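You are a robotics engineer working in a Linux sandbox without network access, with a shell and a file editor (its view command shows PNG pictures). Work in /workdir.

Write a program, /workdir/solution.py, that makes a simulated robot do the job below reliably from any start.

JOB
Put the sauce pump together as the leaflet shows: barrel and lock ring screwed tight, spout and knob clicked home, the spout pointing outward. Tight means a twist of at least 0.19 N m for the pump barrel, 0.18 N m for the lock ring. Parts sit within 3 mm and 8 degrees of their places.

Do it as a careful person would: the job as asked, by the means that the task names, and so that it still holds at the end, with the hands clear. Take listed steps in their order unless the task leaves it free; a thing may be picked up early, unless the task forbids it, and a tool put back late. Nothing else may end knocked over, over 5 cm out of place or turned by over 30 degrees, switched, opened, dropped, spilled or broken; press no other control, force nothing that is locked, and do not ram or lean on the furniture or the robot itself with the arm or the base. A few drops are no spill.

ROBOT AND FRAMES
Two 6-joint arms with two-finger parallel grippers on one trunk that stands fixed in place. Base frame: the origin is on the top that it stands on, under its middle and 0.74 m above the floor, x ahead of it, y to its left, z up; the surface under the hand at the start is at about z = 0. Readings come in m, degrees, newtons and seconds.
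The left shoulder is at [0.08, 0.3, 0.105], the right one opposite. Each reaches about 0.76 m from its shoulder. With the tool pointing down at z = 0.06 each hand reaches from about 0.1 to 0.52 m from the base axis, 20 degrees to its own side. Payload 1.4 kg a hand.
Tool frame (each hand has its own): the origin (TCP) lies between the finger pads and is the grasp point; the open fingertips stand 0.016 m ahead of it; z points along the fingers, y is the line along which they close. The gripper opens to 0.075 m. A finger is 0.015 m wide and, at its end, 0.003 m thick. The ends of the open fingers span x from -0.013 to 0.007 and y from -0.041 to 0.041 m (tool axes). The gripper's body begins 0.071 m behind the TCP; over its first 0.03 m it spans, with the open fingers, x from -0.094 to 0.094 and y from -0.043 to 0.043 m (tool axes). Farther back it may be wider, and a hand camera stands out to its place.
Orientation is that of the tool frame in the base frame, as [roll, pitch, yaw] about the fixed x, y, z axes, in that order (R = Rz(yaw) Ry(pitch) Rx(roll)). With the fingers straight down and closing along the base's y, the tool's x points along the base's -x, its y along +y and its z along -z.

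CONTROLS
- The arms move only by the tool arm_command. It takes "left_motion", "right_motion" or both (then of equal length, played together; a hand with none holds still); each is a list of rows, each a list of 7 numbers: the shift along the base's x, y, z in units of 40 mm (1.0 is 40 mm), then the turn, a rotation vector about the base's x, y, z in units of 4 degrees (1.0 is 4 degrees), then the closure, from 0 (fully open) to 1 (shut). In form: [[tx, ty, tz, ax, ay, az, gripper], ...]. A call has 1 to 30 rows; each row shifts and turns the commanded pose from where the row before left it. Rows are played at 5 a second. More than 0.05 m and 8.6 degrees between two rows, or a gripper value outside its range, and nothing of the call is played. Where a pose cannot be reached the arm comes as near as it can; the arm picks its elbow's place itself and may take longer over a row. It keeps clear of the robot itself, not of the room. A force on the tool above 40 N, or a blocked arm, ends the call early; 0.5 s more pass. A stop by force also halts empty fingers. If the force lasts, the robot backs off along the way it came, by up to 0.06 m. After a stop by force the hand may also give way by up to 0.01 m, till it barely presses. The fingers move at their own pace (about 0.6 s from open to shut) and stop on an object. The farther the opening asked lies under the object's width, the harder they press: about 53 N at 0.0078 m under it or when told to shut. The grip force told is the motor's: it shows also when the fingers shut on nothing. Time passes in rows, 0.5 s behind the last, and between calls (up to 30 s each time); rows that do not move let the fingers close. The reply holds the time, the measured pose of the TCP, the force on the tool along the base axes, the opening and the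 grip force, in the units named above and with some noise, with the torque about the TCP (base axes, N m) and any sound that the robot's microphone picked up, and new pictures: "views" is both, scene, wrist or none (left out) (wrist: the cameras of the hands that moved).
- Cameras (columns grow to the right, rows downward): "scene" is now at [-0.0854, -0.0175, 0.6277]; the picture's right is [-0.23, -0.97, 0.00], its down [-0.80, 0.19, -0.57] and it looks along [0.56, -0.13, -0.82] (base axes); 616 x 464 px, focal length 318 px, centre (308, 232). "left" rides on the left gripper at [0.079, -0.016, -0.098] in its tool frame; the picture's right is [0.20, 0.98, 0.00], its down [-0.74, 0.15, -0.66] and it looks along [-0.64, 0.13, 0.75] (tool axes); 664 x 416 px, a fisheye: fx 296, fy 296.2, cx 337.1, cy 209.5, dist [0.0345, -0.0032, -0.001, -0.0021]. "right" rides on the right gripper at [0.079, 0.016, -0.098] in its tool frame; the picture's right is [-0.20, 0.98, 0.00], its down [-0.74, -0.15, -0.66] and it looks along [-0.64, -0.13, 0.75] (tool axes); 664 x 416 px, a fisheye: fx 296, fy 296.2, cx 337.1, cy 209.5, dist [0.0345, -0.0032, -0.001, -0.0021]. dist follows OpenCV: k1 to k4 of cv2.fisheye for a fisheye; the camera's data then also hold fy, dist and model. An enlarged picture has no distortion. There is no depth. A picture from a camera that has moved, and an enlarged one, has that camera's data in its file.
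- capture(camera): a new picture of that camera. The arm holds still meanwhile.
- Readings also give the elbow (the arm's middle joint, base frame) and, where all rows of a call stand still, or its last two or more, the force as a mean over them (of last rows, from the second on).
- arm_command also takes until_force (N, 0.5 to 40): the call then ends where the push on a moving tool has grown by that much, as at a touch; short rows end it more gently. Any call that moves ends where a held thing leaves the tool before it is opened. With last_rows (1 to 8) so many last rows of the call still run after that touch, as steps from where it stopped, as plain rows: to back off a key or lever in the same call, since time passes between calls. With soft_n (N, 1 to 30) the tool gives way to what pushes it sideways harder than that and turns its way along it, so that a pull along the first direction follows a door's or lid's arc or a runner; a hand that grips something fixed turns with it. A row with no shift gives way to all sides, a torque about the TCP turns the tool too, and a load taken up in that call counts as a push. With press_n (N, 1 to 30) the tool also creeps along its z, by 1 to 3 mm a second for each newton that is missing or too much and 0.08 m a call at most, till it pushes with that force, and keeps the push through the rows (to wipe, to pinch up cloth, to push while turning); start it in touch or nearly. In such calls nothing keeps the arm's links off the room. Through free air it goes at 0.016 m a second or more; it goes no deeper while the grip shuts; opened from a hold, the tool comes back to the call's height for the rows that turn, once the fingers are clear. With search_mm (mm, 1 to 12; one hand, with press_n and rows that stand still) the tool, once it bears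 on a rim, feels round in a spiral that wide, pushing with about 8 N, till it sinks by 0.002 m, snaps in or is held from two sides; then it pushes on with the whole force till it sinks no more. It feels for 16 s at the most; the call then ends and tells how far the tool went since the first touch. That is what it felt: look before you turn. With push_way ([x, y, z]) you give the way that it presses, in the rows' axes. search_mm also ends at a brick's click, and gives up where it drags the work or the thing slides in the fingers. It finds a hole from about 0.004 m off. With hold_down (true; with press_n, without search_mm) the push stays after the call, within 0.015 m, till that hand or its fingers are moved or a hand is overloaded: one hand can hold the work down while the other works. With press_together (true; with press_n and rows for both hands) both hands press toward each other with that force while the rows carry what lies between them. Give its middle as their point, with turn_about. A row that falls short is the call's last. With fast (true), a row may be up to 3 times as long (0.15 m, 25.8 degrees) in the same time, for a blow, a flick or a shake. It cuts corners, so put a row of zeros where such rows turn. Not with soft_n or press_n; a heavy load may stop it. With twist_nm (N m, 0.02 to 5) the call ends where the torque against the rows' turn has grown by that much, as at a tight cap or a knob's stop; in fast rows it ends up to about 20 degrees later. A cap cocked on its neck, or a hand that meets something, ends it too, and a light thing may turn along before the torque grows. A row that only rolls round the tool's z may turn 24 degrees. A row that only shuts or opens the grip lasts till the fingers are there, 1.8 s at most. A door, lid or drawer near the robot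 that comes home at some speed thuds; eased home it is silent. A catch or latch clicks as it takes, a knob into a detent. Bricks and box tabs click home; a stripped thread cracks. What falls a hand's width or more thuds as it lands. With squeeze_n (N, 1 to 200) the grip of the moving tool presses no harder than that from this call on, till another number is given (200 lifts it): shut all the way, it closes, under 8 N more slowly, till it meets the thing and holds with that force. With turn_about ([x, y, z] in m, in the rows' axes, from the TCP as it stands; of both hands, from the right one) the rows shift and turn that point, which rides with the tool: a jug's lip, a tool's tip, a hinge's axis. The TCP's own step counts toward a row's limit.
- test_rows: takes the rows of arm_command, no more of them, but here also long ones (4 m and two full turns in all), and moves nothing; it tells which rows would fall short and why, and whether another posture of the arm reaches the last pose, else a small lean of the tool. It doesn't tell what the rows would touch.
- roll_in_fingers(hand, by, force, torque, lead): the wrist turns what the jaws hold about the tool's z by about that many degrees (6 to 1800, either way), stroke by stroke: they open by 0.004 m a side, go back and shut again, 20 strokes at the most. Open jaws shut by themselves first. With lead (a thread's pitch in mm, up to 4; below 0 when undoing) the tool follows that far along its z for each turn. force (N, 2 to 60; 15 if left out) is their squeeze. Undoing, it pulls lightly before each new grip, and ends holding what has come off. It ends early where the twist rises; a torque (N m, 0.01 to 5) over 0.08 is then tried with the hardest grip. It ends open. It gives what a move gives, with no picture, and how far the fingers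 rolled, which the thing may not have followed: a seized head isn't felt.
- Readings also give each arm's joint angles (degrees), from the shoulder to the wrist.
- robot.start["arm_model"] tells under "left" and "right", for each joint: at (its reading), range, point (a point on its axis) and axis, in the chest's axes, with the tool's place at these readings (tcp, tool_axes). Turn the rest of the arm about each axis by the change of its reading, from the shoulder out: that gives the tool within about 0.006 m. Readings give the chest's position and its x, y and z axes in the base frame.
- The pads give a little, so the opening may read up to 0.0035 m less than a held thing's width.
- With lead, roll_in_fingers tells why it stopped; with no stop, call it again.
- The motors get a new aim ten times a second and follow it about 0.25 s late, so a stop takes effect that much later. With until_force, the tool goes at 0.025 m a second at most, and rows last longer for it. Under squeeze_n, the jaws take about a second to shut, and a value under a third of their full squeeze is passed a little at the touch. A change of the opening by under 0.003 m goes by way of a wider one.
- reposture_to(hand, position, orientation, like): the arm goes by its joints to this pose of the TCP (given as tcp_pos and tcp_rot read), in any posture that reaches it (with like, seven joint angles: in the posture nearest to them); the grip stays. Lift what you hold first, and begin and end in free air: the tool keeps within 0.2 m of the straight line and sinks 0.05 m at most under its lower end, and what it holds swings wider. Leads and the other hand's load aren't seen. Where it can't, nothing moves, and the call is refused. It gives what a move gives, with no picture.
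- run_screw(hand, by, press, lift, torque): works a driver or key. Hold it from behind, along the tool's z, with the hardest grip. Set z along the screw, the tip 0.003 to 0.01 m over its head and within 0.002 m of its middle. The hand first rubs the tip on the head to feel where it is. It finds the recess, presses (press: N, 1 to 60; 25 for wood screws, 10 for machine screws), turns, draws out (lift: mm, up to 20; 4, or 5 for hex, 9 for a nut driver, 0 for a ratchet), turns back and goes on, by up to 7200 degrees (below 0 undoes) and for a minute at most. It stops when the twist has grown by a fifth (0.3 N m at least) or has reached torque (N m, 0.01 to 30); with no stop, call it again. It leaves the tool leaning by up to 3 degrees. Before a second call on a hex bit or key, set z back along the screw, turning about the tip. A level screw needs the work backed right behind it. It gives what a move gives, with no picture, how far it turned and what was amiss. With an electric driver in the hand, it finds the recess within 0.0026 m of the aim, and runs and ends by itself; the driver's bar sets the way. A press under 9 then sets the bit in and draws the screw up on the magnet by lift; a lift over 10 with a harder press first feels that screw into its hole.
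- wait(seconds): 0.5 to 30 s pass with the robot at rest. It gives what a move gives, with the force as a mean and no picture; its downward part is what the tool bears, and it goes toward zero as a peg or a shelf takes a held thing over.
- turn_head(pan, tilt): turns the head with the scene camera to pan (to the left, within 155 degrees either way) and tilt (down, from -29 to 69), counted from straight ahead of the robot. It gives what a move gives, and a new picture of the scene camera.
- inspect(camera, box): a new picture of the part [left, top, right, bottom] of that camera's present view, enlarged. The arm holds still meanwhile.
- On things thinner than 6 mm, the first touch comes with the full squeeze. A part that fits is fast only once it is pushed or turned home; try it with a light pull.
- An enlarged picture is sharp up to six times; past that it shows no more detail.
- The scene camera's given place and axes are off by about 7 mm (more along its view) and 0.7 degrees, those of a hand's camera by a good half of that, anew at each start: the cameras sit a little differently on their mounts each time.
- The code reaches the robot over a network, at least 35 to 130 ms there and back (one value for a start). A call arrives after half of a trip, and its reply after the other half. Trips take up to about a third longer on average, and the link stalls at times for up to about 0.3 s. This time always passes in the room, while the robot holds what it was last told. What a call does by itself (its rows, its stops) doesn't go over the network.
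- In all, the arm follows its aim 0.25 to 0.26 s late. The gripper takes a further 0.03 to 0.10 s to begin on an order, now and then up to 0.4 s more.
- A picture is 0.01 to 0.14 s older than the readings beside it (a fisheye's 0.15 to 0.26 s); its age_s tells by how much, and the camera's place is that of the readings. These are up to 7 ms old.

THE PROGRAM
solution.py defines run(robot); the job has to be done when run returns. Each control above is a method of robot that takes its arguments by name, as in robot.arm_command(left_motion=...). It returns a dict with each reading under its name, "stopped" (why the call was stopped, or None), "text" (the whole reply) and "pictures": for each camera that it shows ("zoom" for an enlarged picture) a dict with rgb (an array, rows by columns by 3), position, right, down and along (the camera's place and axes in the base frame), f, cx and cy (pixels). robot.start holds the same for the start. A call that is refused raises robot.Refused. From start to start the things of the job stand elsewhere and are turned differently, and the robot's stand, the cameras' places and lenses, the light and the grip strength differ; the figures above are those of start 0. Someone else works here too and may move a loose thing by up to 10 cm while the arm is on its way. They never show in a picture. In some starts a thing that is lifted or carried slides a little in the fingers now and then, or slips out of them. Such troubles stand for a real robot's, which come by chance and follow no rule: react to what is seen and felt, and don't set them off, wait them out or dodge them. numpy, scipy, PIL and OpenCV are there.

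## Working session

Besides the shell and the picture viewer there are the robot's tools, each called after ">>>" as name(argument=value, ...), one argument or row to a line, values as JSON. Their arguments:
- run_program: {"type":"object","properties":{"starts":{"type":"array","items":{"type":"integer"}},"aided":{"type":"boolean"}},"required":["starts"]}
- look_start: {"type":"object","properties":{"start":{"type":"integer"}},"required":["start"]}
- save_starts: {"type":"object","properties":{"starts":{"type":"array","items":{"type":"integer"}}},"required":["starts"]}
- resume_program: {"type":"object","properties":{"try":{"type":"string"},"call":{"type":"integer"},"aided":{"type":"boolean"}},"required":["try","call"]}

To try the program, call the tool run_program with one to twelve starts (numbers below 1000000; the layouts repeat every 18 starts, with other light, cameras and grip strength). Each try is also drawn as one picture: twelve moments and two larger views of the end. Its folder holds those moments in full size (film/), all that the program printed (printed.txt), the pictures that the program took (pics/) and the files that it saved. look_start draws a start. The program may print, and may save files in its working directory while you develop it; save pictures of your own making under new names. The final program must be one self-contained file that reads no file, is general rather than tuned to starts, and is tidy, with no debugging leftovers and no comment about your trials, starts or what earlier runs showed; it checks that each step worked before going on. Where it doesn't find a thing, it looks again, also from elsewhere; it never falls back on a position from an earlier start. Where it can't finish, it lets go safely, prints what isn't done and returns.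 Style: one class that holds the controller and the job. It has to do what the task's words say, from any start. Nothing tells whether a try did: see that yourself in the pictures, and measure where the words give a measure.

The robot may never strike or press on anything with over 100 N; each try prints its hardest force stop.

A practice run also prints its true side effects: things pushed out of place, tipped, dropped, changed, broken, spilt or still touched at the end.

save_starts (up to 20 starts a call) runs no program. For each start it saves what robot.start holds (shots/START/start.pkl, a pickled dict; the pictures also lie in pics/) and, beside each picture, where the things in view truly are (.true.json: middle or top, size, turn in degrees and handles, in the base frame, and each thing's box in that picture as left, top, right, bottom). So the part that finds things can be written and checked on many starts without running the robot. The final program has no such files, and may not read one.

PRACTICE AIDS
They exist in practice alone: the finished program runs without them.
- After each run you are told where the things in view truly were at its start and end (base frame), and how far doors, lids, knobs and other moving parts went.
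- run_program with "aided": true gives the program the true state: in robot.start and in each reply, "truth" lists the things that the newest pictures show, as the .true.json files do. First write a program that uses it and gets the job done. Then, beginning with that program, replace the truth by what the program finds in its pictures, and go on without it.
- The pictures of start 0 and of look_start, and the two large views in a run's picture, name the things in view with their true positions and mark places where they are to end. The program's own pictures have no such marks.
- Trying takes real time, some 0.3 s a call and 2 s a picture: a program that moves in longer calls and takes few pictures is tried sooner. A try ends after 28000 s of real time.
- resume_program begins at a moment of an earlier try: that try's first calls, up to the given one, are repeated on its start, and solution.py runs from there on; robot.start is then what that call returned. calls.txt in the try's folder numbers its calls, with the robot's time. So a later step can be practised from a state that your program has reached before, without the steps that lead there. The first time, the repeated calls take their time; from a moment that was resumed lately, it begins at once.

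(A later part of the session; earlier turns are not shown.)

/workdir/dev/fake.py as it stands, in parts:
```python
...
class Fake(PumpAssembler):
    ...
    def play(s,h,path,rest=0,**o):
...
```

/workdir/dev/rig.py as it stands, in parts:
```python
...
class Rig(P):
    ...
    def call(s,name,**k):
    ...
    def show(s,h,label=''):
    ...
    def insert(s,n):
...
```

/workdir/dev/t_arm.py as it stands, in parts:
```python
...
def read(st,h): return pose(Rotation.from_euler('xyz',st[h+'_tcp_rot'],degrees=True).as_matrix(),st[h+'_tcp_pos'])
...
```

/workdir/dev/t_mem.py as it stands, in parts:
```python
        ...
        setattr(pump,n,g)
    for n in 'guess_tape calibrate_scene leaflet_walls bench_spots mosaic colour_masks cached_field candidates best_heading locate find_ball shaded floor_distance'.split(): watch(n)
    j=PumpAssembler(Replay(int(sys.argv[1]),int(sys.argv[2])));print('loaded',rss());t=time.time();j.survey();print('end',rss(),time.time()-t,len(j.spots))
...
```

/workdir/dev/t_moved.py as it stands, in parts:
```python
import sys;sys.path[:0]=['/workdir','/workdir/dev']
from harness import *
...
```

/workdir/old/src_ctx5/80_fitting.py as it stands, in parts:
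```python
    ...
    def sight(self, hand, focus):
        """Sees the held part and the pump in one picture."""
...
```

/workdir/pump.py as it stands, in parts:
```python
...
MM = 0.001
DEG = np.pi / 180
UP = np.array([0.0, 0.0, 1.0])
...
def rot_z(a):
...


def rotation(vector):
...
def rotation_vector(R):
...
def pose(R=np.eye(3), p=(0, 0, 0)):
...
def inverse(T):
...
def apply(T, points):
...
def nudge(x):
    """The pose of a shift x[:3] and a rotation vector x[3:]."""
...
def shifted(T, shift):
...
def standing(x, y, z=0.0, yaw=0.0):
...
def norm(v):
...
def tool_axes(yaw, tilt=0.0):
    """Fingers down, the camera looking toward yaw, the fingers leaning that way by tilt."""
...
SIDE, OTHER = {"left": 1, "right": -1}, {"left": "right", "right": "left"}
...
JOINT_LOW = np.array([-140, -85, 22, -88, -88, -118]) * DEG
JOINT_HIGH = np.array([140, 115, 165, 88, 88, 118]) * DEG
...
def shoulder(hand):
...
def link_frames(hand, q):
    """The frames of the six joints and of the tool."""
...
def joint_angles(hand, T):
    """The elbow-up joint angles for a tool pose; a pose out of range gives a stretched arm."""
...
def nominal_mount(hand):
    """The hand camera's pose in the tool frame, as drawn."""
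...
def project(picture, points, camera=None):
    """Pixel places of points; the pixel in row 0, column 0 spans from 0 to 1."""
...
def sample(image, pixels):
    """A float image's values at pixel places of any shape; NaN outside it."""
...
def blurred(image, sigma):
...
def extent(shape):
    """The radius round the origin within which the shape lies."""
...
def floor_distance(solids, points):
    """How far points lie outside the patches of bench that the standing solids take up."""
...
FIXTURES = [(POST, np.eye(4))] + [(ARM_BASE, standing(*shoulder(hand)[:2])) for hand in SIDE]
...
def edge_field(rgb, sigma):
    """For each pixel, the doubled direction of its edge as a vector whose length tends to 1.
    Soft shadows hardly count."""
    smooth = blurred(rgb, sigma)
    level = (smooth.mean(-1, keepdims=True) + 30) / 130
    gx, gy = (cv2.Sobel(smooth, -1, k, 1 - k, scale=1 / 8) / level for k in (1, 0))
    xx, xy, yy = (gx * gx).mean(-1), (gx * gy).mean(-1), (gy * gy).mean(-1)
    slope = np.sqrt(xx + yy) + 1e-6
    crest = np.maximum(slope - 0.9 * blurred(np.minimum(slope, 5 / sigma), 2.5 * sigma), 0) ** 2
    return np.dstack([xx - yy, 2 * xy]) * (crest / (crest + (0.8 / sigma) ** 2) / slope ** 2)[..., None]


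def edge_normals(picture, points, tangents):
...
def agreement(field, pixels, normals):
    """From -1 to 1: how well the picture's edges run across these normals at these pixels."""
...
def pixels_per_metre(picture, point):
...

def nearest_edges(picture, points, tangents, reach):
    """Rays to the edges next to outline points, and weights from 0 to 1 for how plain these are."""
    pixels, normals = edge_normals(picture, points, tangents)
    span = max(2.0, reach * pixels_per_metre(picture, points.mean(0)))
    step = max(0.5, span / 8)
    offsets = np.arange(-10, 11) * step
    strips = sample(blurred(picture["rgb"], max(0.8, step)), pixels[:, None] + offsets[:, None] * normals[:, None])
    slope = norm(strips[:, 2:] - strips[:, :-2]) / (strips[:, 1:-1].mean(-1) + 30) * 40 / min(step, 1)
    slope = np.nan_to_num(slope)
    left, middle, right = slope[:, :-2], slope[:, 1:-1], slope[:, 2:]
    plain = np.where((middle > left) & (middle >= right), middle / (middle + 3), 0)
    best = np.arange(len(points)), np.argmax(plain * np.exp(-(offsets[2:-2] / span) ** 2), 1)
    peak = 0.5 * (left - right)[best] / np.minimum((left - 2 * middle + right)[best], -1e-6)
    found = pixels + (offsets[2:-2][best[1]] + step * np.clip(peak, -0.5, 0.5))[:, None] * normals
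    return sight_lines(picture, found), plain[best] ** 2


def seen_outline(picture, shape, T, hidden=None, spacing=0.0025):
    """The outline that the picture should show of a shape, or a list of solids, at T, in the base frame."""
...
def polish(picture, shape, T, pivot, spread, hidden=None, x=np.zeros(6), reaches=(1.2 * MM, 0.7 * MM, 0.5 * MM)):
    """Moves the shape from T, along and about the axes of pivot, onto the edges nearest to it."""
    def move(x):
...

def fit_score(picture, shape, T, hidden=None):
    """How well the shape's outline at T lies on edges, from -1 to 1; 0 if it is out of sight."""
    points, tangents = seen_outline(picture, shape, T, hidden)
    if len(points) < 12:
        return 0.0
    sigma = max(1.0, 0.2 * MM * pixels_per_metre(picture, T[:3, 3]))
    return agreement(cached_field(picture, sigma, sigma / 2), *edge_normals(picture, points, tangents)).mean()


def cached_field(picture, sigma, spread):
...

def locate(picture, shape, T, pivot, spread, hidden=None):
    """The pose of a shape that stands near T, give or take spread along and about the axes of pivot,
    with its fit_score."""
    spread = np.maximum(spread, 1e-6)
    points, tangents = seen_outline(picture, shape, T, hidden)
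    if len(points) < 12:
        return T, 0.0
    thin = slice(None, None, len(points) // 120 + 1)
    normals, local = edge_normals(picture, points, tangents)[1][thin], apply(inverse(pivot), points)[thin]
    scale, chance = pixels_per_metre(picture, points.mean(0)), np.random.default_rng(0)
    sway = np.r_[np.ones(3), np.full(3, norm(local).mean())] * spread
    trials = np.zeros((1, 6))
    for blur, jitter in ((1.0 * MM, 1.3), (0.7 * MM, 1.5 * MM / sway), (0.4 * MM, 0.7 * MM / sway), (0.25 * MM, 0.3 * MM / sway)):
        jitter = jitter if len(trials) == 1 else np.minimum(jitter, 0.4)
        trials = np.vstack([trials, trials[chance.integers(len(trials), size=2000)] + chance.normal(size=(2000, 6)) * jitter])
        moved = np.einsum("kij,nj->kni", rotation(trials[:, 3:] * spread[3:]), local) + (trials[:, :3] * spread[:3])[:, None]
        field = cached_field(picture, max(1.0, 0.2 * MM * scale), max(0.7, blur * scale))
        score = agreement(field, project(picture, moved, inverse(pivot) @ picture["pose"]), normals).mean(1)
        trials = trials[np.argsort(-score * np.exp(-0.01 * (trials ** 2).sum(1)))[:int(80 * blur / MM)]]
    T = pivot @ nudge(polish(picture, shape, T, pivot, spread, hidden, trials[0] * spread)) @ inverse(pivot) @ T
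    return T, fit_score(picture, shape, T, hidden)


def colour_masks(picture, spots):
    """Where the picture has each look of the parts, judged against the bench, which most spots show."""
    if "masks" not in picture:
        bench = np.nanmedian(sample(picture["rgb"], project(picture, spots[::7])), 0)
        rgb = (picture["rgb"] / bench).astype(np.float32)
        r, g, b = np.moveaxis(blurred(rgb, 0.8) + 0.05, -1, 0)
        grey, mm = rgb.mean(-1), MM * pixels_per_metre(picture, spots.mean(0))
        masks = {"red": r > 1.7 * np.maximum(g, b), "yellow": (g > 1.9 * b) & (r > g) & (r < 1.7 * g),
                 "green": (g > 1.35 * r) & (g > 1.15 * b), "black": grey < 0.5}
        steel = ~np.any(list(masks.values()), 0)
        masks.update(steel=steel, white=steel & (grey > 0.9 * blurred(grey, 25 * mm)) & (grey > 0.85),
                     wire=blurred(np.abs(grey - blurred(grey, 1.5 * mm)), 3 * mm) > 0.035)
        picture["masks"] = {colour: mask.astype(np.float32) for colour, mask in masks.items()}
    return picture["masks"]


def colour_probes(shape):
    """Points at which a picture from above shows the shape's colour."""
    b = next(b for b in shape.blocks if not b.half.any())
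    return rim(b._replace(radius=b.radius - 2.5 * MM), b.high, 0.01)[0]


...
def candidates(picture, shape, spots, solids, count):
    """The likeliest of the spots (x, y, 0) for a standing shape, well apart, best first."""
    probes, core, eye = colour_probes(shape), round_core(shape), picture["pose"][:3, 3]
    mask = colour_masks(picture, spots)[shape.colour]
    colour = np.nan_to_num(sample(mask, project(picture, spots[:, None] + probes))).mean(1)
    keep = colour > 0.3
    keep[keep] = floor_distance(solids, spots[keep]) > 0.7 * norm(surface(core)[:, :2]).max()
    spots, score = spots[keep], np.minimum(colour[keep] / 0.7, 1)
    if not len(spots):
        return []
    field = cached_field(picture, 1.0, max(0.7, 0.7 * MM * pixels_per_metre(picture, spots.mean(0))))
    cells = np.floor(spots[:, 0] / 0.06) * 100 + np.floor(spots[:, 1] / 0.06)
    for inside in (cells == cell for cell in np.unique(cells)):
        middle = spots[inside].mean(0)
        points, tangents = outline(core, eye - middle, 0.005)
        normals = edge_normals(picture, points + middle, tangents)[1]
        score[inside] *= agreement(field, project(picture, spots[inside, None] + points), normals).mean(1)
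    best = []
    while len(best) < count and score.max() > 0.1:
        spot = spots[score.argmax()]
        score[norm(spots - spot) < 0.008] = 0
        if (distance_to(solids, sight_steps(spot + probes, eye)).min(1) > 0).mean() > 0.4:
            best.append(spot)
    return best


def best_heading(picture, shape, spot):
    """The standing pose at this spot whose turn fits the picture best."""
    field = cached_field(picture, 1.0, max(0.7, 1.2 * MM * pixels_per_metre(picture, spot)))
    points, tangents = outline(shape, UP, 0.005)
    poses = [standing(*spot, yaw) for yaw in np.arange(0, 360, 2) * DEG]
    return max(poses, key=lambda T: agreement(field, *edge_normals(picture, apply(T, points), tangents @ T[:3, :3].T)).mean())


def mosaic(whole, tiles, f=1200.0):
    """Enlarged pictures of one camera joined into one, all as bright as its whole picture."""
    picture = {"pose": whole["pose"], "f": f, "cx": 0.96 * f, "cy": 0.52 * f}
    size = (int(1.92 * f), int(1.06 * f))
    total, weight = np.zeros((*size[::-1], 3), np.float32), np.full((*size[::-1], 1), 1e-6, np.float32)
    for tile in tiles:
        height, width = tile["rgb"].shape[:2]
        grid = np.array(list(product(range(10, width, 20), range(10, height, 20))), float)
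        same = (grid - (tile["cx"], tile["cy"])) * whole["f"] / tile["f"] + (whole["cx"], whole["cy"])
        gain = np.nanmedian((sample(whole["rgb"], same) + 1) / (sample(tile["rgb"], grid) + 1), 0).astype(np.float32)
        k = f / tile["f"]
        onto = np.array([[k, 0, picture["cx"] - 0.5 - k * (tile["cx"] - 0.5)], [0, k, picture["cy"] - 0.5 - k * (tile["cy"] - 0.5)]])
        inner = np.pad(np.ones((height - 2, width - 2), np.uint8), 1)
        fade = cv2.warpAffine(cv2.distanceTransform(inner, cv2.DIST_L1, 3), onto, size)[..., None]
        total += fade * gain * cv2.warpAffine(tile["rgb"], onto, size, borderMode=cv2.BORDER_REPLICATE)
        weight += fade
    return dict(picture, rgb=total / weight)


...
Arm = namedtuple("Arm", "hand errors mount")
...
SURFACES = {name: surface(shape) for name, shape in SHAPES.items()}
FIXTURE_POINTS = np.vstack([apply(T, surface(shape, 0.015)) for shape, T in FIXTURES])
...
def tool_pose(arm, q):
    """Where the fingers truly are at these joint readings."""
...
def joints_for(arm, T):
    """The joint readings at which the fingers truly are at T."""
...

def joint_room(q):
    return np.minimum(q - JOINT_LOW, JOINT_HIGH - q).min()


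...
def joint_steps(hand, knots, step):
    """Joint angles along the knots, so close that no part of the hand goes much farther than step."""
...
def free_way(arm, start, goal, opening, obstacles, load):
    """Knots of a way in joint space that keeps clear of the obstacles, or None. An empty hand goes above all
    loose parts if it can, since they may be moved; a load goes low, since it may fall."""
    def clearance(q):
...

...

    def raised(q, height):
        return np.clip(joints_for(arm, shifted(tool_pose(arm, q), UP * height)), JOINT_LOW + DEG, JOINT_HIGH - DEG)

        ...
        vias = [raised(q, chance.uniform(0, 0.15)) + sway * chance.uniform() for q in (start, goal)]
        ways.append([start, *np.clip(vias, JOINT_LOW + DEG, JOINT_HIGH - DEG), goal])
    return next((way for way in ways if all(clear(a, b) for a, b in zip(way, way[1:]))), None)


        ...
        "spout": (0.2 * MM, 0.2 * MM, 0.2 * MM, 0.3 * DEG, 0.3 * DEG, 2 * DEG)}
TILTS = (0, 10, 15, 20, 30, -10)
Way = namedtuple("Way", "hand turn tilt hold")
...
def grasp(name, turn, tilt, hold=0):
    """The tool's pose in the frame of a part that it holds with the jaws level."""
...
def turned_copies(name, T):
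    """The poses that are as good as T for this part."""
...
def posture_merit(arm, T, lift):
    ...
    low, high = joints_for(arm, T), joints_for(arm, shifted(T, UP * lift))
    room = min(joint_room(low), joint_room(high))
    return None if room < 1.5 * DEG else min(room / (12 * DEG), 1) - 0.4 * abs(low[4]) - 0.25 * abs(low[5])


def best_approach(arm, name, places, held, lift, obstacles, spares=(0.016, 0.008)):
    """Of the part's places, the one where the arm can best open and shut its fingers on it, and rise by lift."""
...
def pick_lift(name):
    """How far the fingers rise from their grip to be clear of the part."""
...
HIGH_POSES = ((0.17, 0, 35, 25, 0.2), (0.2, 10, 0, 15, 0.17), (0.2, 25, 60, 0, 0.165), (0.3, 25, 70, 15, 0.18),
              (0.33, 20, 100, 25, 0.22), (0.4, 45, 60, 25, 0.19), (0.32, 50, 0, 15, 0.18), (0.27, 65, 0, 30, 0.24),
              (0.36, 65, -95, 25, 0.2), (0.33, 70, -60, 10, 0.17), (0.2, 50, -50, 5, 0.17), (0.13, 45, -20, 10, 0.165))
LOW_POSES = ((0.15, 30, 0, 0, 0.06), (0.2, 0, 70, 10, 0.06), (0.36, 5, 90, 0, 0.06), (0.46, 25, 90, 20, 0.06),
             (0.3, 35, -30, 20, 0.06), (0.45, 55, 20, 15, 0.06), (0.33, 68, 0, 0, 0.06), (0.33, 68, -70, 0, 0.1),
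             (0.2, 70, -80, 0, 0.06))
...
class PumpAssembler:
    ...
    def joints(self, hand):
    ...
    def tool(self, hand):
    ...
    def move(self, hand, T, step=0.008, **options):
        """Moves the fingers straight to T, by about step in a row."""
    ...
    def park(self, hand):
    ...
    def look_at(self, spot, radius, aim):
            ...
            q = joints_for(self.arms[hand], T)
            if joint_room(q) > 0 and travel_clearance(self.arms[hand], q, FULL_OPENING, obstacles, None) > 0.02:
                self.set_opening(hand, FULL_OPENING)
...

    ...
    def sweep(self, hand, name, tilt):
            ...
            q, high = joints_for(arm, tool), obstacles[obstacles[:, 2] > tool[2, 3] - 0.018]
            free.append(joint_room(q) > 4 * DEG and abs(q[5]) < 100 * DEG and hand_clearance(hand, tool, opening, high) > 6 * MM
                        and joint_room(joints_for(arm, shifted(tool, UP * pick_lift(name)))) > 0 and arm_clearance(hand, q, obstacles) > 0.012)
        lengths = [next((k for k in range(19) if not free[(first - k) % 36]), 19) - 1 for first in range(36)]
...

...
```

```bash
cd /workdir && grep -n "PICK\|checkpoint\|TROUBLE\|BRING\|   !\|fit ring" runs/037_start15/log.txt | cut -c1-200 | tail -42; grep -n "TROUBLE\|   !.*left the" -B3 runs/037_start11/log.txt | cut -c1-200 | head -20
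```

```text
76:[256] TROUBLE no hand gets at the large ball ['install', 'insert', 'insert', 'fetch', 'unblock']
92:[277] PICK ring right tilt 10 merit 2.7 at [ 301.84 -179.54]
93:[281]   fit ring 0.70 at [ 301.45 -179.7    -0.  ] d [-0.38 -0.16 -0.  ] w [-0.  0. -0.]
94:[288]   fit ring 0.59 at [ 301.7  -180.1    28.79] d [-0.36 -0.22 -0.33] w [ 0.01 -0.02 -0.  ]
95:[288] BRING merit 2.6 to [ 330. -180.    0.] q [ 26.3    8.12 119.01  40.86   1.35  -6.99]
96:[291]   fit ring 0.58 at [ 330.51 -179.58   31.96] d [ 0.03 -0.03 -0.12] w [-0.03  0.07 -0.  ]
97:[297]   fit ring 0.72 at [ 329.54 -179.47    0.  ] d [-0.46  0.53  0.  ] w [ 0. -0. -0.]
98:[297] PICK second collar right tilt 0 merit 2.6 at [ 240.05 -121.22]
101:[308] BRING merit 2.8 to [ 240. -150.    0.] q [ 43.25   5.61 123.27  49.2    2.08  -5.12]
104:[317] PICK second collar right tilt 10 merit 2.9 at [ 239.13 -150.72]
107:[329] BRING merit 2.3 to [ 240. -150.    0.] q [ 39.85  15.24 114.39  58.39   0.48   6.32]
110:[339] TROUBLE no hand gets at the large ball ['install', 'insert', 'insert', 'fetch', 'unblock']
126:[360] PICK second collar right tilt 10 merit 2.1 at [ 240.57 -149.61]
129:[372] BRING merit 2.9 to [ 240. -120.    0.] q [ 47.41  19.63 108.45  60.     1.78  -1.01]
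132:[381] PICK second collar right tilt 10 merit 3.0 at [ 239.36 -120.56]
135:[392] BRING merit 2.4 to [ 240. -150.    0.] q [ 39.85  15.24 114.39  58.39   0.48   6.32]
138:[402] PICK second collar right tilt 15 merit 1.6 at [ 239.99 -150.47]
141:[413] BRING merit 2.9 to [330. -90.   0.] q [ 40.02  13.33 113.05  36.52   0.59  -8.13]
144:[423] TROUBLE no hand gets at the large ball ['install', 'insert', 'insert', 'fetch', 'unblock']
160:[444] PICK ring right tilt 30 merit 2.9 at [ 329.6  -179.79]
161:[448]   fit ring 0.65 at [ 329.2  -180.22   -0.  ] d [-0.4  -0.43 -0.  ] w [-0.  0. -0.]
162:[455]   fit ring 0.55 at [ 329.34 -179.49   29.7 ] d [ 0.32  0.19 -0.15] w [ 0.04 -0.07  0.  ]
163:[455] BRING merit 2.9 to [ 240. -150.    0.] q [ 41.88 -25.35 150.15  23.21   0.12  -5.91]
164:[456]    ! {} ["right joints allow a turn about the tool's z of: [130.0, -120.0]", 'stopped in row 6 (right hand): the held thing left the tool; the commanded pose is now the measured one']
165:[456] TROUBLE the ring slipped out of the fingers ['install', 'insert', 'insert', 'fetch', 'unblock', 'set_aside', 'set_down', 'hover_load', 'hover_load', 'hover', 'travel', 'play']
181:[478] PICK ring right tilt 0 merit 1.7 at [ 275.97 -156.63]
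182:[482]   fit ring 0.67 at [ 275.76 -156.85    0.  ] d [-0.21 -0.22  0.  ] w [ 0. -0. -0.]
183:[489]   fit ring 0.51 at [ 276.23 -156.19   29.24] d [-0.18 -0.13 -0.  ] w [ 0.07 -0.09 -0.  ]
184:[489] BRING merit 2.6 to [ 300. -180.    0.] q [ 29.2   12.12 115.41  50.53   2.13  -4.17]
185:[492]   fit ring 0.53 at [ 299.67 -179.69   32.63] d [-0.02 -0.01  0.08] w [ 0.02 -0.03 -0.  ]
186:[500]   fit ring 0.69 at [ 299.14 -180.09    0.  ] d [-0.86 -0.09  0.  ] w [ 0. -0. -0.]
187:[500] PICK ring right tilt 10 merit 1.3 at [ 299.14 -180.09]
188:[504]   fit ring 0.69 at [ 298.22 -180.4     0.  ] d [-0.92 -0.31  0.  ] w [ 0. -0. -0.]
189:[511]   fit ring 0.60 at [ 297.08 -180.02   31.13] d [0.15 0.02 0.49] w [-0.04  0.07  0.  ]
190:[511] BRING merit 2.7 to [ 270. -180.    0.] q [ 32.01  16.49 112.52  59.13   1.9   -1.4 ]
191:[514]   fit ring 0.60 at [ 270.48 -180.29   31.67] d [-0.01 -0.01 -0.02] w [ 0.01 -0.01 -0.  ]
192:[521]   fit ring 0.68 at [ 270.49 -180.07    0.  ] d [ 0.49 -0.07  0.  ] w [ 0. -0.  0.]
193:[521] PICK ring right tilt 0 merit 1.8 at [ 270.49 -180.07]
194:[525]   fit ring 0.68 at [ 271.37 -179.55    0.  ] d [0.88 0.52 0.  ] w [ 0. -0. -0.]
195:[532]    ! {} ["right joints allow a turn about the tool's z of: [120.0, -120.0]", 'stopped in row 5 (right hand): the held thing left the tool; the commanded pose is now the measured one']
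196:[532] TROUBLE the ring slipped out of the fingers ['install', 'insert', 'insert', 'fetch', 'unblock', 'set_aside', 'pick', 'pick', 'withdraw', 'move', 'play']
197:[535] ## checkpoint end clock 1169.3 cpu 293
115-[375]   fit spring 0.46 at [396.03 106.02  -0.  ] d [-0.2  -0.07 -0.  ] w [-0.    0.    6.53]
116-[382]   fit spring 0.52 at [395.9  106.33  31.14] d [ 0.16 -0.06 -0.24] w [0.42 1.   0.  ]
117-[382] BRING merit 2.6 to [158.34 -39.82 103.  ] q [-73.57  12.67  85.58  65.84   0.48  -4.41]
118:[383]    ! {} ["left joints allow a turn about the tool's z of: [130.0, -110.0]", 'heard: thud', 'stopped in row 12 (left hand): the held thing left the tool; the commanded pose is now the measure
119:[383] TROUBLE the spring slipped out of the fingers ['install', 'insert', 'insert', 'hover_load', 'hover_load', 'hover', 'travel', 'play']
```

```bash
cd /workdir && cp -r src old/src_037 && cat > dev/t_reach.py <<'E'
import sys;sys.path[:0]=['/workdir','/workdir/dev']
from pump import *
import pump
name=sys.argv[1].replace('_',' ');tilts=[int(t) for t in sys.argv[2].split(',')]
arms={h:Arm(h,np.zeros(24),nominal_mount(h)) for h in SIDE}
for a in arms.values(): a.errors[9]=float(sys.argv[3])*DEG if len(sys.argv)>3 else 0
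xs=np.arange(0.04,0.53,0.02)
print('     '+' '.join(f'{x*100:3.0f}' for x in xs))
for y in np.arange(0.44,-0.01,-0.02):
    row=''
    for x in xs:
        T=standing(x,y)
        if floor_distance(FIXTURES,apply(T,SURFACES[name])).min()<0: row+='  # ';continue
        c='  . '
        for t in tilts:
            h=[h for h in SIDE if best_approach(arms[h],name,turned_copies(name,T),grasp(name,0,t),pick_lift(name),FIXTURE_POINTS)]
            if h: c=f'{t:3d}'+('r' if h==['right'] else ' ');break
        row+=c
    print(f'{y*100:3.0f}  '+row)
E
python3 dev/t_reach.py large_ball 0,10,15,20,30,-10,-20,-30,40,-40,50
```

```text
       4   6   8  10  12  14  16  18  20  22  24  26  28  30  32  34  36  38  40  42  44  46  48  50  52
 44    0   0   0   0   0   0   0   0   0   0   0   0   0   0   0   0   0   0   0   0   0   0   0   0   0 
 42    0   0   0   0   0   0   0   0   0   0   0   0   0   0   0   0   0   0   0   0   0   0   0   0   0 
 40    #   #   #   #   0   0   0   0   0   0   0   0   0   0   0   0   0   0   0   0   0   0   0   0   0 
 38    #   #   #   # -10   0   0   0   0   0   0   0   0   0   0   0   0   0   0   0   0   0   0   0   0 
 36    #   #   #   # -30 -20   0   0   0   0   0   0   0   0   0   0   0   0   0   0   0   0   0   0   0 
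 34    #   #   #   #   . -20   0   0   0   0   0   0   0   0   0   0   0   0   0   0   0   0   0   0   0 
 32    #   #   #   #   . -30 -10   0   0   0   0   0   0   0   0   0   0   0   0   0   0   0   0   0   0 
 30    #   #   #   #   . -30 -10   0   0   0   0   0   0   0   0   0   0   0   0   0   0   0   0   0   0 
 28    #   #   #   #   . -30   0   0   0   0   0   0   0   0   0   0   0   0   0   0   0   0   0   0   0 
 26    #   #   #   #   . -30   0   0   0   0   0   0   0   0   0   0   0   0   0   0   0   0   0   0   0 
 24    #   #   #   # -30  30r  0   0   0   0   0   0   0   0   0   0   0   0   0   0   0   0   0   0   0 
 22    #   #   #   #  30r  0   0   0   0   0   0   0   0   0   0   0   0   0   0   0   0   0   0   0   0 
 20    #   #   #   #   0   0   0   0   0   0   0   0   0   0   0   0   0   0   0   0   0   0   0   0   0 
 18    0   0   0   0   0   0   0   0   0   0   0   0   0   0   0   0   0   0   0   0   0   0   0   0   0 
 16    0   0   0   0   0   0   0   0   0   0   0   0   0   0   0   0   0   0   0   0   0   0   0   0   0 
 14    0   0   0   0   0   0   0   0   0   0   0   0   0   0   0   0   0   0   0   0   0   0   0   0   0 
 12    0   0   0   0   0   0   0   0   0   0   0   0   0   0   0   0   0   0   0   0   0   0   0   0   0 
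 10    0   0   0   0   0   0   0   0   0   0   0   0   0   0   0   0   0   0   0   0   0   0   0   0   0 
  8    0   0   0   0   0   0   0   0   0   0   0   0   0   0   0   0   0   0   0   0   0   0   0   0  15 
  6  -10r  0   0   0   0   0   0   0   0   0   0   0   0   0   0   0   0   0   0   0   0   0   0   0  15 
  4    # -10r  0   0   0   0   0   0   0   0   0   0   0   0   0   0   0   0   0   0   0   0   0   0  20 
  2    #  40   0r  0   0   0   0   0   0   0   0   0   0   0   0   0   0   0   0   0   0   0   0  15  20 
 -0    #   #  30   0   0   0   0   0   0   0   0   0   0   0   0   0   0   0   0   0   0   0  15  20  30 
```

```bash
cd /workdir && cat > solution.py <<'E'
import sys; sys.path.insert(0,'/workdir/dev')
from rig import *
def run(robot):
    j=PumpAssembler(robot)
    for h in SIDE:
        j.move(h, pose(tool_axes(0, 20 * DEG), j.tool(h)[:3, 3] + (-0.03, 0, 0.09)), 0.025)
        j.park(h)
    h='left'
    for j6 in (0,40,78,110,-40,-78):
        out=[]
        base=np.array([-30,20,55,80,0,j6])*DEG
        j.play(h,joint_steps(h,[j.joints(h),base],0.03),rest=2)
        prev=base
        for j4 in (84,87.5,80):
            q=base.copy();q[3]=j4*DEG
            A,B=link_frames(h,prev)[-1],link_frames(h,q)[-1];prev=q
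            r=[*(B - A)[:3, 3] / 0.04/3, *rotation_vector(B[:3, :3] @ A[:3, :3].T) / (4 * DEG)/3,0]
            j.call('arm_command',left_motion=[r]*3+[[0]*7]*2)
            out.append((j.state['left_joint angles'][4],j.state['left_moment']))
        print(j6,out)
E
```

```text
(no output)
```

>>> run_program(
  starts=[8],
  aided=true,
)

```text
start 8: the program ran to its end; ended at 64 s after 28 calls; force stops 0; side effects: none; picture: runs/038_start8/film.png
truly, at the start (base frame, m): valve foot middle [0.316, 0.172, 0.022], turned -11.0 degrees; large ball middle [0.398, -0.148, 0.01], turned -87.0 degrees; return spring middle [0.243, -0.121, 0.018], turned -59.0 degrees; plunger middle [0.307, 0.061, 0.05], turned -76.0 degrees; lid gasket middle [0.322, -0.121, 0.004], turned -34.0 degrees; pump lid middle [0.437, 0.024, 0.007], turned -101.0 degrees; portion collar middle [0.104, -0.038, 0.005], turned 57.0 degrees; portion collar middle [0.317, -0.32, 0.005], turned 115.0 degrees; pump barrel middle [0.154, 0.129, 0.05], turned 124.0 degrees; spout tube middle [0.435, -0.211, 0.068], turned 11.0 degrees; lock ring middle [0.412, -0.117, 0.009], turned 89.0 degrees; plunger knob middle [0.306, -0.033, 0.012], turned 157.0 degrees; drying block middle [0.356, -0.226, 0.017], turned -79.0 degrees; jet strainer middle [0.391, -0.453, 0.016], turned 90.0 degrees; jet strainer middle [0.347, -0.453, 0.016], turned 90.0 degrees; jet strainer middle [0.303, -0.453, 0.016], turned 90.0 degrees
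truly, at the end (base frame, m): valve foot middle [0.316, 0.172, 0.022], turned -11.0 degrees; large ball middle [0.398, -0.148, 0.01], turned -87.0 degrees; return spring middle [0.243, -0.121, 0.018], turned -59.0 degrees; plunger middle [0.307, 0.061, 0.05], turned -76.0 degrees; lid gasket middle [0.322, -0.121, 0.004], turned -34.0 degrees; pump lid middle [0.437, 0.024, 0.007], turned -101.0 degrees; portion collar middle [0.104, -0.038, 0.005], turned 57.0 degrees; portion collar middle [0.317, -0.32, 0.005], turned 115.0 degrees; pump barrel middle [0.154, 0.129, 0.05], turned 124.0 degrees; spout tube middle [0.435, -0.211, 0.068], turned 11.0 degrees; lock ring middle [0.412, -0.117, 0.009], turned 89.0 degrees; plunger knob middle [0.306, -0.033, 0.012], turned 157.0 degrees; sauce pump leaflet middle [0.614, -0.028, 0.133], turned -88.0 degrees; drying block middle [0.356, -0.226, 0.017], turned -79.0 degrees; jet strainer middle [0.259, -0.497, 0.016], turned 90.0 degrees; spray header middle [0.305, -0.72, 0.02], turned -90.0 degrees
0 [(84.0, [-0.02, -0.02, -0.03]), (84.5, [-0.14, -0.16, 0.02]), (80.4, [-0.01, 0.01, 0.0])]
40 [(83.8, [-0.03, 0.01, 0.0]), (84.5, [-0.17, -0.24, 0.04]), (80.2, [0.0, 0.01, 0.0])]
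78 [(83.7, [-0.02, -0.02, 0.0]), (84.4, [-0.14, -0.19, -0.01]), (80.0, [0.0, 0.01, 0.02])]
110 [(84.0, [0.01, -0.05, 0.04]), (84.6, [-0.16, -0.25, -0.05]), (80.7, [0.01, -0.01, 0.04])]
-40 [(83.6, [0.01, -0.01, -0.02]), (84.4, [-0.11, -0.14, -0.01]), (80.1, [-0.01, 0.01, 0.0])]
-78 [(82.6, [-0.01, 0.03, 0.02]), (84.4, [-0.07, -0.15, 0.01]), (79.6, [0.03, 0.01, 0.05])]
```

```bash
cd /workdir && python3 - <<'E'
import re
def sub(f,a,b,n=1):
    s=open('src/'+f).read();assert s.count(a)>=1,(f,a);assert n==0 or s.count(a)==n,(f,a,s.count(a));open('src/'+f,'w').write(s.replace(a,b))
V='40_vision.py'
sub(V,'''    smooth = blurred(rgb, sigma)
    level = (smooth.mean(-1, keepdims=True) + 30) / 130
    gx, gy = (cv2.Sobel(smooth, -1, k, 1 - k, scale=1 / 8) / level for k in (1, 0))
    xx, xy, yy = (gx * gx).mean(-1), (gx * gy).mean(-1), (gy * gy).mean(-1)
''','''    level, xx, xy, yy = (blurred(rgb.mean(-1), sigma) + 30) / 130, 0, 0, 0
    for channel in range(3):
        smooth = blurred(rgb[..., channel], sigma)
        gx, gy = (cv2.Sobel(smooth, -1, k, 1 - k, scale=1 / 8) / level for k in (1, 0))
        xx, xy, yy = xx + gx * gx / 3, xy + gx * gy / 3, yy + gy * gy / 3
''')
sub(V,'''def nearest_edges(''','''def window(picture, points, margin):
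    """The part of a picture that shows these points and a margin round them."""
    pixels, border = project(picture, points), margin * pixels_per_metre(picture, points.mean(0)) + 20
    size = np.array(picture["rgb"].shape[1::-1])
    left, top = np.clip(pixels.min(0) - border, 0, size - 20).astype(int)
    right, bottom = np.clip(pixels.max(0) + border, 20, size).astype(int)
    return dict(picture, rgb=picture["rgb"][top:bottom, left:right], cx=picture["cx"] - left, cy=picture["cy"] - top)


def nearest_edges(''')
s=open('src/'+V).read()
a=s.index('def fit_score');b=s.index('def colour_probes')
s=s[:a]+'''def locate(picture, shape, T, pivot, spread, hidden=None):
    """The pose of a shape that stands near T, give or take spread along and about the axes of pivot, and a score
    from -1 to 1 for how well its outline lies on edges there; 0 if it is out of sight."""
    spread = np.maximum(spread, 1e-6)
    points, tangents = seen_outline(picture, shape, T, hidden)
    if len(points) < 12:
        return T, 0.0
    thin = slice(None, None, len(points) // 120 + 1)
    normals, local = edge_normals(picture, points, tangents)[1][thin], apply(inverse(pivot), points)[thin]
    sway = np.r_[np.ones(3), np.full(3, norm(local).mean())] * spread
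    picture = window(picture, points, 5 * sway.max() + 5 * MM)
    scale, chance = pixels_per_metre(picture, points.mean(0)), np.random.default_rng(0)
    sigma = max(1.0, 0.2 * MM * scale)
    edges, trials = edge_field(picture["rgb"], sigma), np.zeros((1, 6))
    for blur, jitter in ((1.0 * MM, 1.3), (0.7 * MM, 1.5 * MM / sway), (0.4 * MM, 0.7 * MM / sway), (0.25 * MM, 0.3 * MM / sway)):
        jitter = jitter if len(trials) == 1 else np.minimum(jitter, 0.4)
        trials = np.vstack([trials, trials[chance.integers(len(trials), size=2000)] + chance.normal(size=(2000, 6)) * jitter])
        moved = np.einsum("kij,nj->kni", rotation(trials[:, 3:] * spread[3:]), local) + (trials[:, :3] * spread[:3])[:, None]
        pixels = project(picture, moved, inverse(pivot) @ picture["pose"])
        score = agreement(blurred(edges, max(0.7, blur * scale)), pixels, normals).mean(1)
        trials = trials[np.argsort(-score * np.exp(-0.01 * (trials ** 2).sum(1)))[:int(80 * blur / MM)]]
    T = pivot @ nudge(polish(picture, shape, T, pivot, spread, hidden, trials[0] * spread)) @ inverse(pivot) @ T
    points, tangents = seen_outline(picture, shape, T, hidden)
    return T, agreement(blurred(edges, sigma / 2), *edge_normals(picture, points, tangents)).mean() if len(points) >= 12 else 0.0


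def search_maps(picture, spots):
    """The picture's edges, and where it has each look of the parts, judged against the bench, which most spots show."""
    if "maps" not in picture:
        bench = np.nanmedian(sample(picture["rgb"], project(picture, spots[::7])), 0)
        mm = MM * pixels_per_metre(picture, spots.mean(0))
        edges, grey = blurred(edge_field(picture["rgb"], 1.0), max(0.7, 0.7 * mm)), picture["rgb"] @ (1 / (3 * bench))
        r, g, b = (blurred(picture["rgb"][..., channel], 0.8) / bench[channel] + 0.05 for channel in range(3))
        masks = {"red": r > 1.7 * np.maximum(g, b), "yellow": (g > 1.9 * b) & (r > g) & (r < 1.7 * g),
                 "green": (g > 1.35 * r) & (g > 1.15 * b), "black": grey < 0.5}
        steel = ~np.any(list(masks.values()), 0)
        masks.update(steel=steel, white=steel & (grey > 0.9 * blurred(grey, 25 * mm)) & (grey > 0.85),
                     wire=blurred(np.abs(grey - blurred(grey, 1.5 * mm)), 3 * mm) > 0.035)
        picture["maps"] = edges, masks
    return picture["maps"]


'''+s[b:]
open('src/'+V,'w').write(s)
sub(V,'''    mask = colour_masks(picture, spots)[shape.colour]
    colour = np.nan_to_num(sample(mask, project(picture, spots[:, None] + probes))).mean(1)
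''','''    edges, masks = search_maps(picture, spots)
    mask = masks[shape.colour].astype(np.float32)
    colour = sum(np.nan_to_num(sample(mask, project(picture, spots + probe))) for probe in probes) / len(probes)
''')
sub(V,'''    field = cached_field(picture, 1.0, max(0.7, 0.7 * MM * pixels_per_metre(picture, spots.mean(0))))
''','')
sub(V,'agreement(field, project(picture, spots[inside, None]','agreement(edges, project(picture, spots[inside, None]')
sub(V,'''    field = cached_field(picture, 1.0, max(0.7, 1.2 * MM * pixels_per_metre(picture, spot)))
''','''    picture = window(picture, spot[None], extent(shape))
    field = blurred(edge_field(picture["rgb"], 1.0), max(0.7, 1.2 * MM * pixels_per_metre(picture, spot)))
''')
sub(V,'''        total += fade * gain * cv2.warpAffine(tile["rgb"], onto, size, borderMode=cv2.BORDER_REPLICATE)
        weight += fade
    return dict(picture, rgb=total / weight)''','''        layer = cv2.warpAffine(tile["rgb"] * gain, onto, size, borderMode=cv2.BORDER_REPLICATE)
        total += np.multiply(layer, fade, out=layer)
        weight += fade
    return dict(picture, rgb=np.divide(total, weight, out=total))''')
Pl='50_planning.py'
sub(Pl,'''def joint_room(q):
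    return np.minimum(q - JOINT_LOW, JOINT_HIGH - q).min()
''','''def joint_limits(arm):
    """The readings between which the joints are in range, both as read and as they truly stand."""
    offsets = [arm.errors[6:12], np.zeros(6)] if arm.errors.any() else np.array([[-6], [6]]) * DEG
    return JOINT_LOW - np.min(offsets, 0), JOINT_HIGH - np.max(offsets, 0)


def joint_room(arm, q):
    low, high = joint_limits(arm)
    return np.minimum(q - low, high - q).min()
''')
sub(Pl,'''        return np.clip(joints_for(arm, shifted(tool_pose(arm, q), UP * height)), JOINT_LOW + DEG, JOINT_HIGH - DEG)''','''        return np.clip(joints_for(arm, shifted(tool_pose(arm, q), UP * height)), *joint_limits(arm))''')
sub(Pl,'np.clip(vias, JOINT_LOW + DEG, JOINT_HIGH - DEG)','np.clip(vias, *joint_limits(arm))')
sub(Pl,'min(joint_room(low), joint_room(high))','min(joint_room(arm, low), joint_room(arm, high))')
sub(Pl,'TILTS = (0, 10, 15, 20, 30, -10)','TILTS = (0, 10, 15, 20, 30, 40, -10, -20, -30)')
C='60_controller.py'
sub(C,'if joint_room(q) > 0 and','if joint_room(self.arms[hand], q) > 0 and',2)
sub('80_fitting.py','joint_room(q) > 4','joint_room(arm, q) > 4');sub('80_fitting.py','joint_room(joints_for','joint_room(arm, joints_for')
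sub(C,'fit_score','score',0)
E
./build.sh; python3 dev/t_mem.py 37 6 2>&1 | tail -3; sed -i 's/colour_masks cached_field/search_maps/' dev/t_mem.py; python3 dev/t_mem.py 37 6 | cut -c1-600; python3 - <<'E'
import sys;sys.path[:0]=['/workdir']
from pump import *
np.set_printoptions(precision=0,suppress=True)
for P in HIGH_POSES+LOW_POSES:
    reach, swing, roll, tilt, height=P;side=1
    R = tool_axes(-side * swing * DEG, tilt * DEG) @ rot_z(side * roll * DEG)
    T = pose(R, shoulder('left') * (1, 1, 0) + rot_z(-side * swing * DEG) @ (reach, 0, height))
    print(P,joint_angles('left',T)/DEG)
E
```

```text
  File "/workdir/dev/t_mem.py", line 28, in watch
    f=getattr(pump,n)
AttributeError: module 'pump' has no attribute 'colour_masks'
import 114
loaded 139
guess_tape 188 -> 203 0.2
calibrate_scene 183 -> 203 0.6
bench_spots 203 -> 216 0.2
mosaic 216 -> 342 0.7
search_maps 342 -> 405 0.9
candidates 342 -> 405 1.2
end 405 24.388524770736694 155291
{'lid': [363.8, 89.1], 'stand': [415.9, -180.0], 'spout': [415.3, -179.8], 'barrel': [275.0, 208.1], 'foot': [248.5, -57.5], 'plunger': [429.7, -8.0], 'gasket': [152.6, 43.5], 'knob': [171.2, -204.4], 'ring': [404.4, 233.2], 'collar': [409.9, -298.7], 'second collar': [435.6, -243.0], 'spring': [350.3, 15.8], 'large ball': [145.3, -151.7], 'small ball': [268.9, -249.1]}
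(0.17, 0, 35, 25, 0.2) [-11. -33. 112.  77.  -5.  25.]
(0.2, 10, 0, 15, 0.17) [-10. -19. 109.  75.  -0.  -0.]
(0.2, 25, 60, 0, 0.165) [-35. -10. 104.  85.  -0.  50.]
(0.3, 25, 70, 15, 0.18) [-34.  -3.  96.  72.  -2.  62.]
(0.33, 20, 100, 25, 0.22) [-30.  -8.  96.  67.  -4.  91.]
(0.4, 45, 60, 25, 0.19) [-51.  12.  80.  64.  -3.  54.]
(0.32, 50, 0, 15, 0.18) [-50.   8.  83.  74.   0.   0.]
(0.27, 65, 0, 30, 0.24) [-65. -13.  92.  72.   0.  -0.]
(0.36, 65, -95, 25, 0.2) [-56.  -2.  95.  62.   4. -87.]
(0.33, 70, -60, 10, 0.17) [-63.  10.  84.  77.   1. -53.]
(0.2, 50, -50, 5, 0.17) [-41. -13. 105.  83.   1. -41.]
(0.13, 45, -20, 10, 0.165) [-39. -30. 116.  84.   1. -14.]
(0.15, 30, 0, 0, 0.06) [-30. -16. 133.  63.  -0.   0.]
(0.2, 0, 70, 10, 0.06) [-13. -20. 136.  54.  -2.  58.]
(0.36, 5, 90, 0, 0.06) [-12.  21.  94.  65.  -0.  83.]
(0.46, 25, 90, 20, 0.06) [-31.  26.  91.  43.  -2.  84.]
(0.3, 35, -30, 20, 0.06) [-30.  -2. 122.  40.   2. -26.]
(0.45, 55, 20, 15, 0.06) [-57.  36.  71.  58.  -0.  18.]
(0.33, 68, 0, 0, 0.06) [-68.  24.  91.  66.  -0.   0.]
(0.33, 68, -70, 0, 0.1) [-61.  17.  91.  72.  -0. -63.]
(0.2, 70, -80, 0, 0.06) [-58. -11. 130.  62.  -0. -68.]
```

```bash
cd /workdir && python3 - <<'E'
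import re,glob,numpy as np
for d in sorted(glob.glob('runs/03[67]_start*')):
    name=None;out=[];n=0
    for l in open(d+'/log.txt'):
        m=re.match(r'\[(\d+)\] PICK (.*) (left|right)',l)
        if m: name=m[2];k=0;n+=1;continue
        if 'LOWER' in l or 'TROUBLE' in l or 'checkpoint' in l:
            if 'slipped' in l: out.append(f'DROP {name}')
            name=None
        m=re.match(r'\[(\d+)\]   fit (.*) (-?\d\.\d\d) at \[(.*?)\] d \[(.*?)\] w \[(.*?)\]',l)
        if m and m[2]==name:
            k+=1;dd=np.array(m[5].split(),float);w=np.array(m[6].split(),float);z=float(m[4].split()[2])
            if k>1 and abs(z)>1 and (np.linalg.norm(dd)>1.8 or np.linalg.norm(w[:2])>3) and 'ball' not in name: out.append(f'{m[1]} {name}#{k} s{m[3]} d{dd.round(1)} w{w.round(0)}')
    print(d[5:],n,'picks',out)
E
```

```text
036_start0 14 picks ['137 foot#3 s0.65 d[-0.1  0.3 -2.6] w[-1. -0.  0.]', '430 lid#3 s0.89 d[-0.4 -0.5 -0.4] w[-4.  3.  5.]', '665 knob#2 s0.80 d[ 1.7 -0.8 -1.2] w[-0. -1. -0.]']
036_start1 13 picks ['230 barrel#3 s0.72 d[-0.1 -0.8 -4.6] w[-1. -0.  0.]', '407 gasket#2 s0.83 d[2.1 2.1 0.9] w[-0.  0. -0.]']
036_start2 14 picks ['498 ring#2 s0.69 d[ 1.5  0.2 -5.2] w[0. 0. 0.]']
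036_start3 14 picks ['428 lid#3 s0.79 d[-0.1 -0.6 -0.3] w[-3. -0. -0.]']
036_start4 15 picks ['450 lid#2 s0.80 d[-0.2 -0.3  2.2] w[-0. -0. -0.]', '692 knob#2 s0.68 d[-0.8  1.5 -0.9] w[-1. -0. -0.]']
036_start5 16 picks ['504 spring#4 s0.58 d[-1.   2.5  2.8] w[-0. -0.  0.]']
037_start10 0 picks []
037_start11 14 picks ['DROP spring']
037_start12 14 picks ['573 ring#2 s0.49 d[ 3.7  2.4 -0. ] w[0. 0. 0.]']
037_start13 15 picks []
037_start14 0 picks []
037_start15 14 picks ['178 foot#3 s0.69 d[ 0.   0.1 -6.7] w[2. 0. 0.]', 'DROP ring', 'DROP ring']
037_start16 15 picks []
037_start17 14 picks ['570 ring#2 s0.65 d[-0.9  0.1 -2.5] w[0. 0. 0.]', '573 ring#3 s0.56 d[-0.3 -0.4 -3.5] w[ 0. -0.  0.]']
037_start6 13 picks ['732 second collar#3 s0.74 d[ 0.   0.2 -5.9] w[-0.  0.  0.]']
037_start7 13 picks []
037_start8 15 picks []
037_start9 14 picks ['216 barrel#3 s0.72 d[ 0.3 -1.  -2.5] w[-1. -0. -0.]']
```

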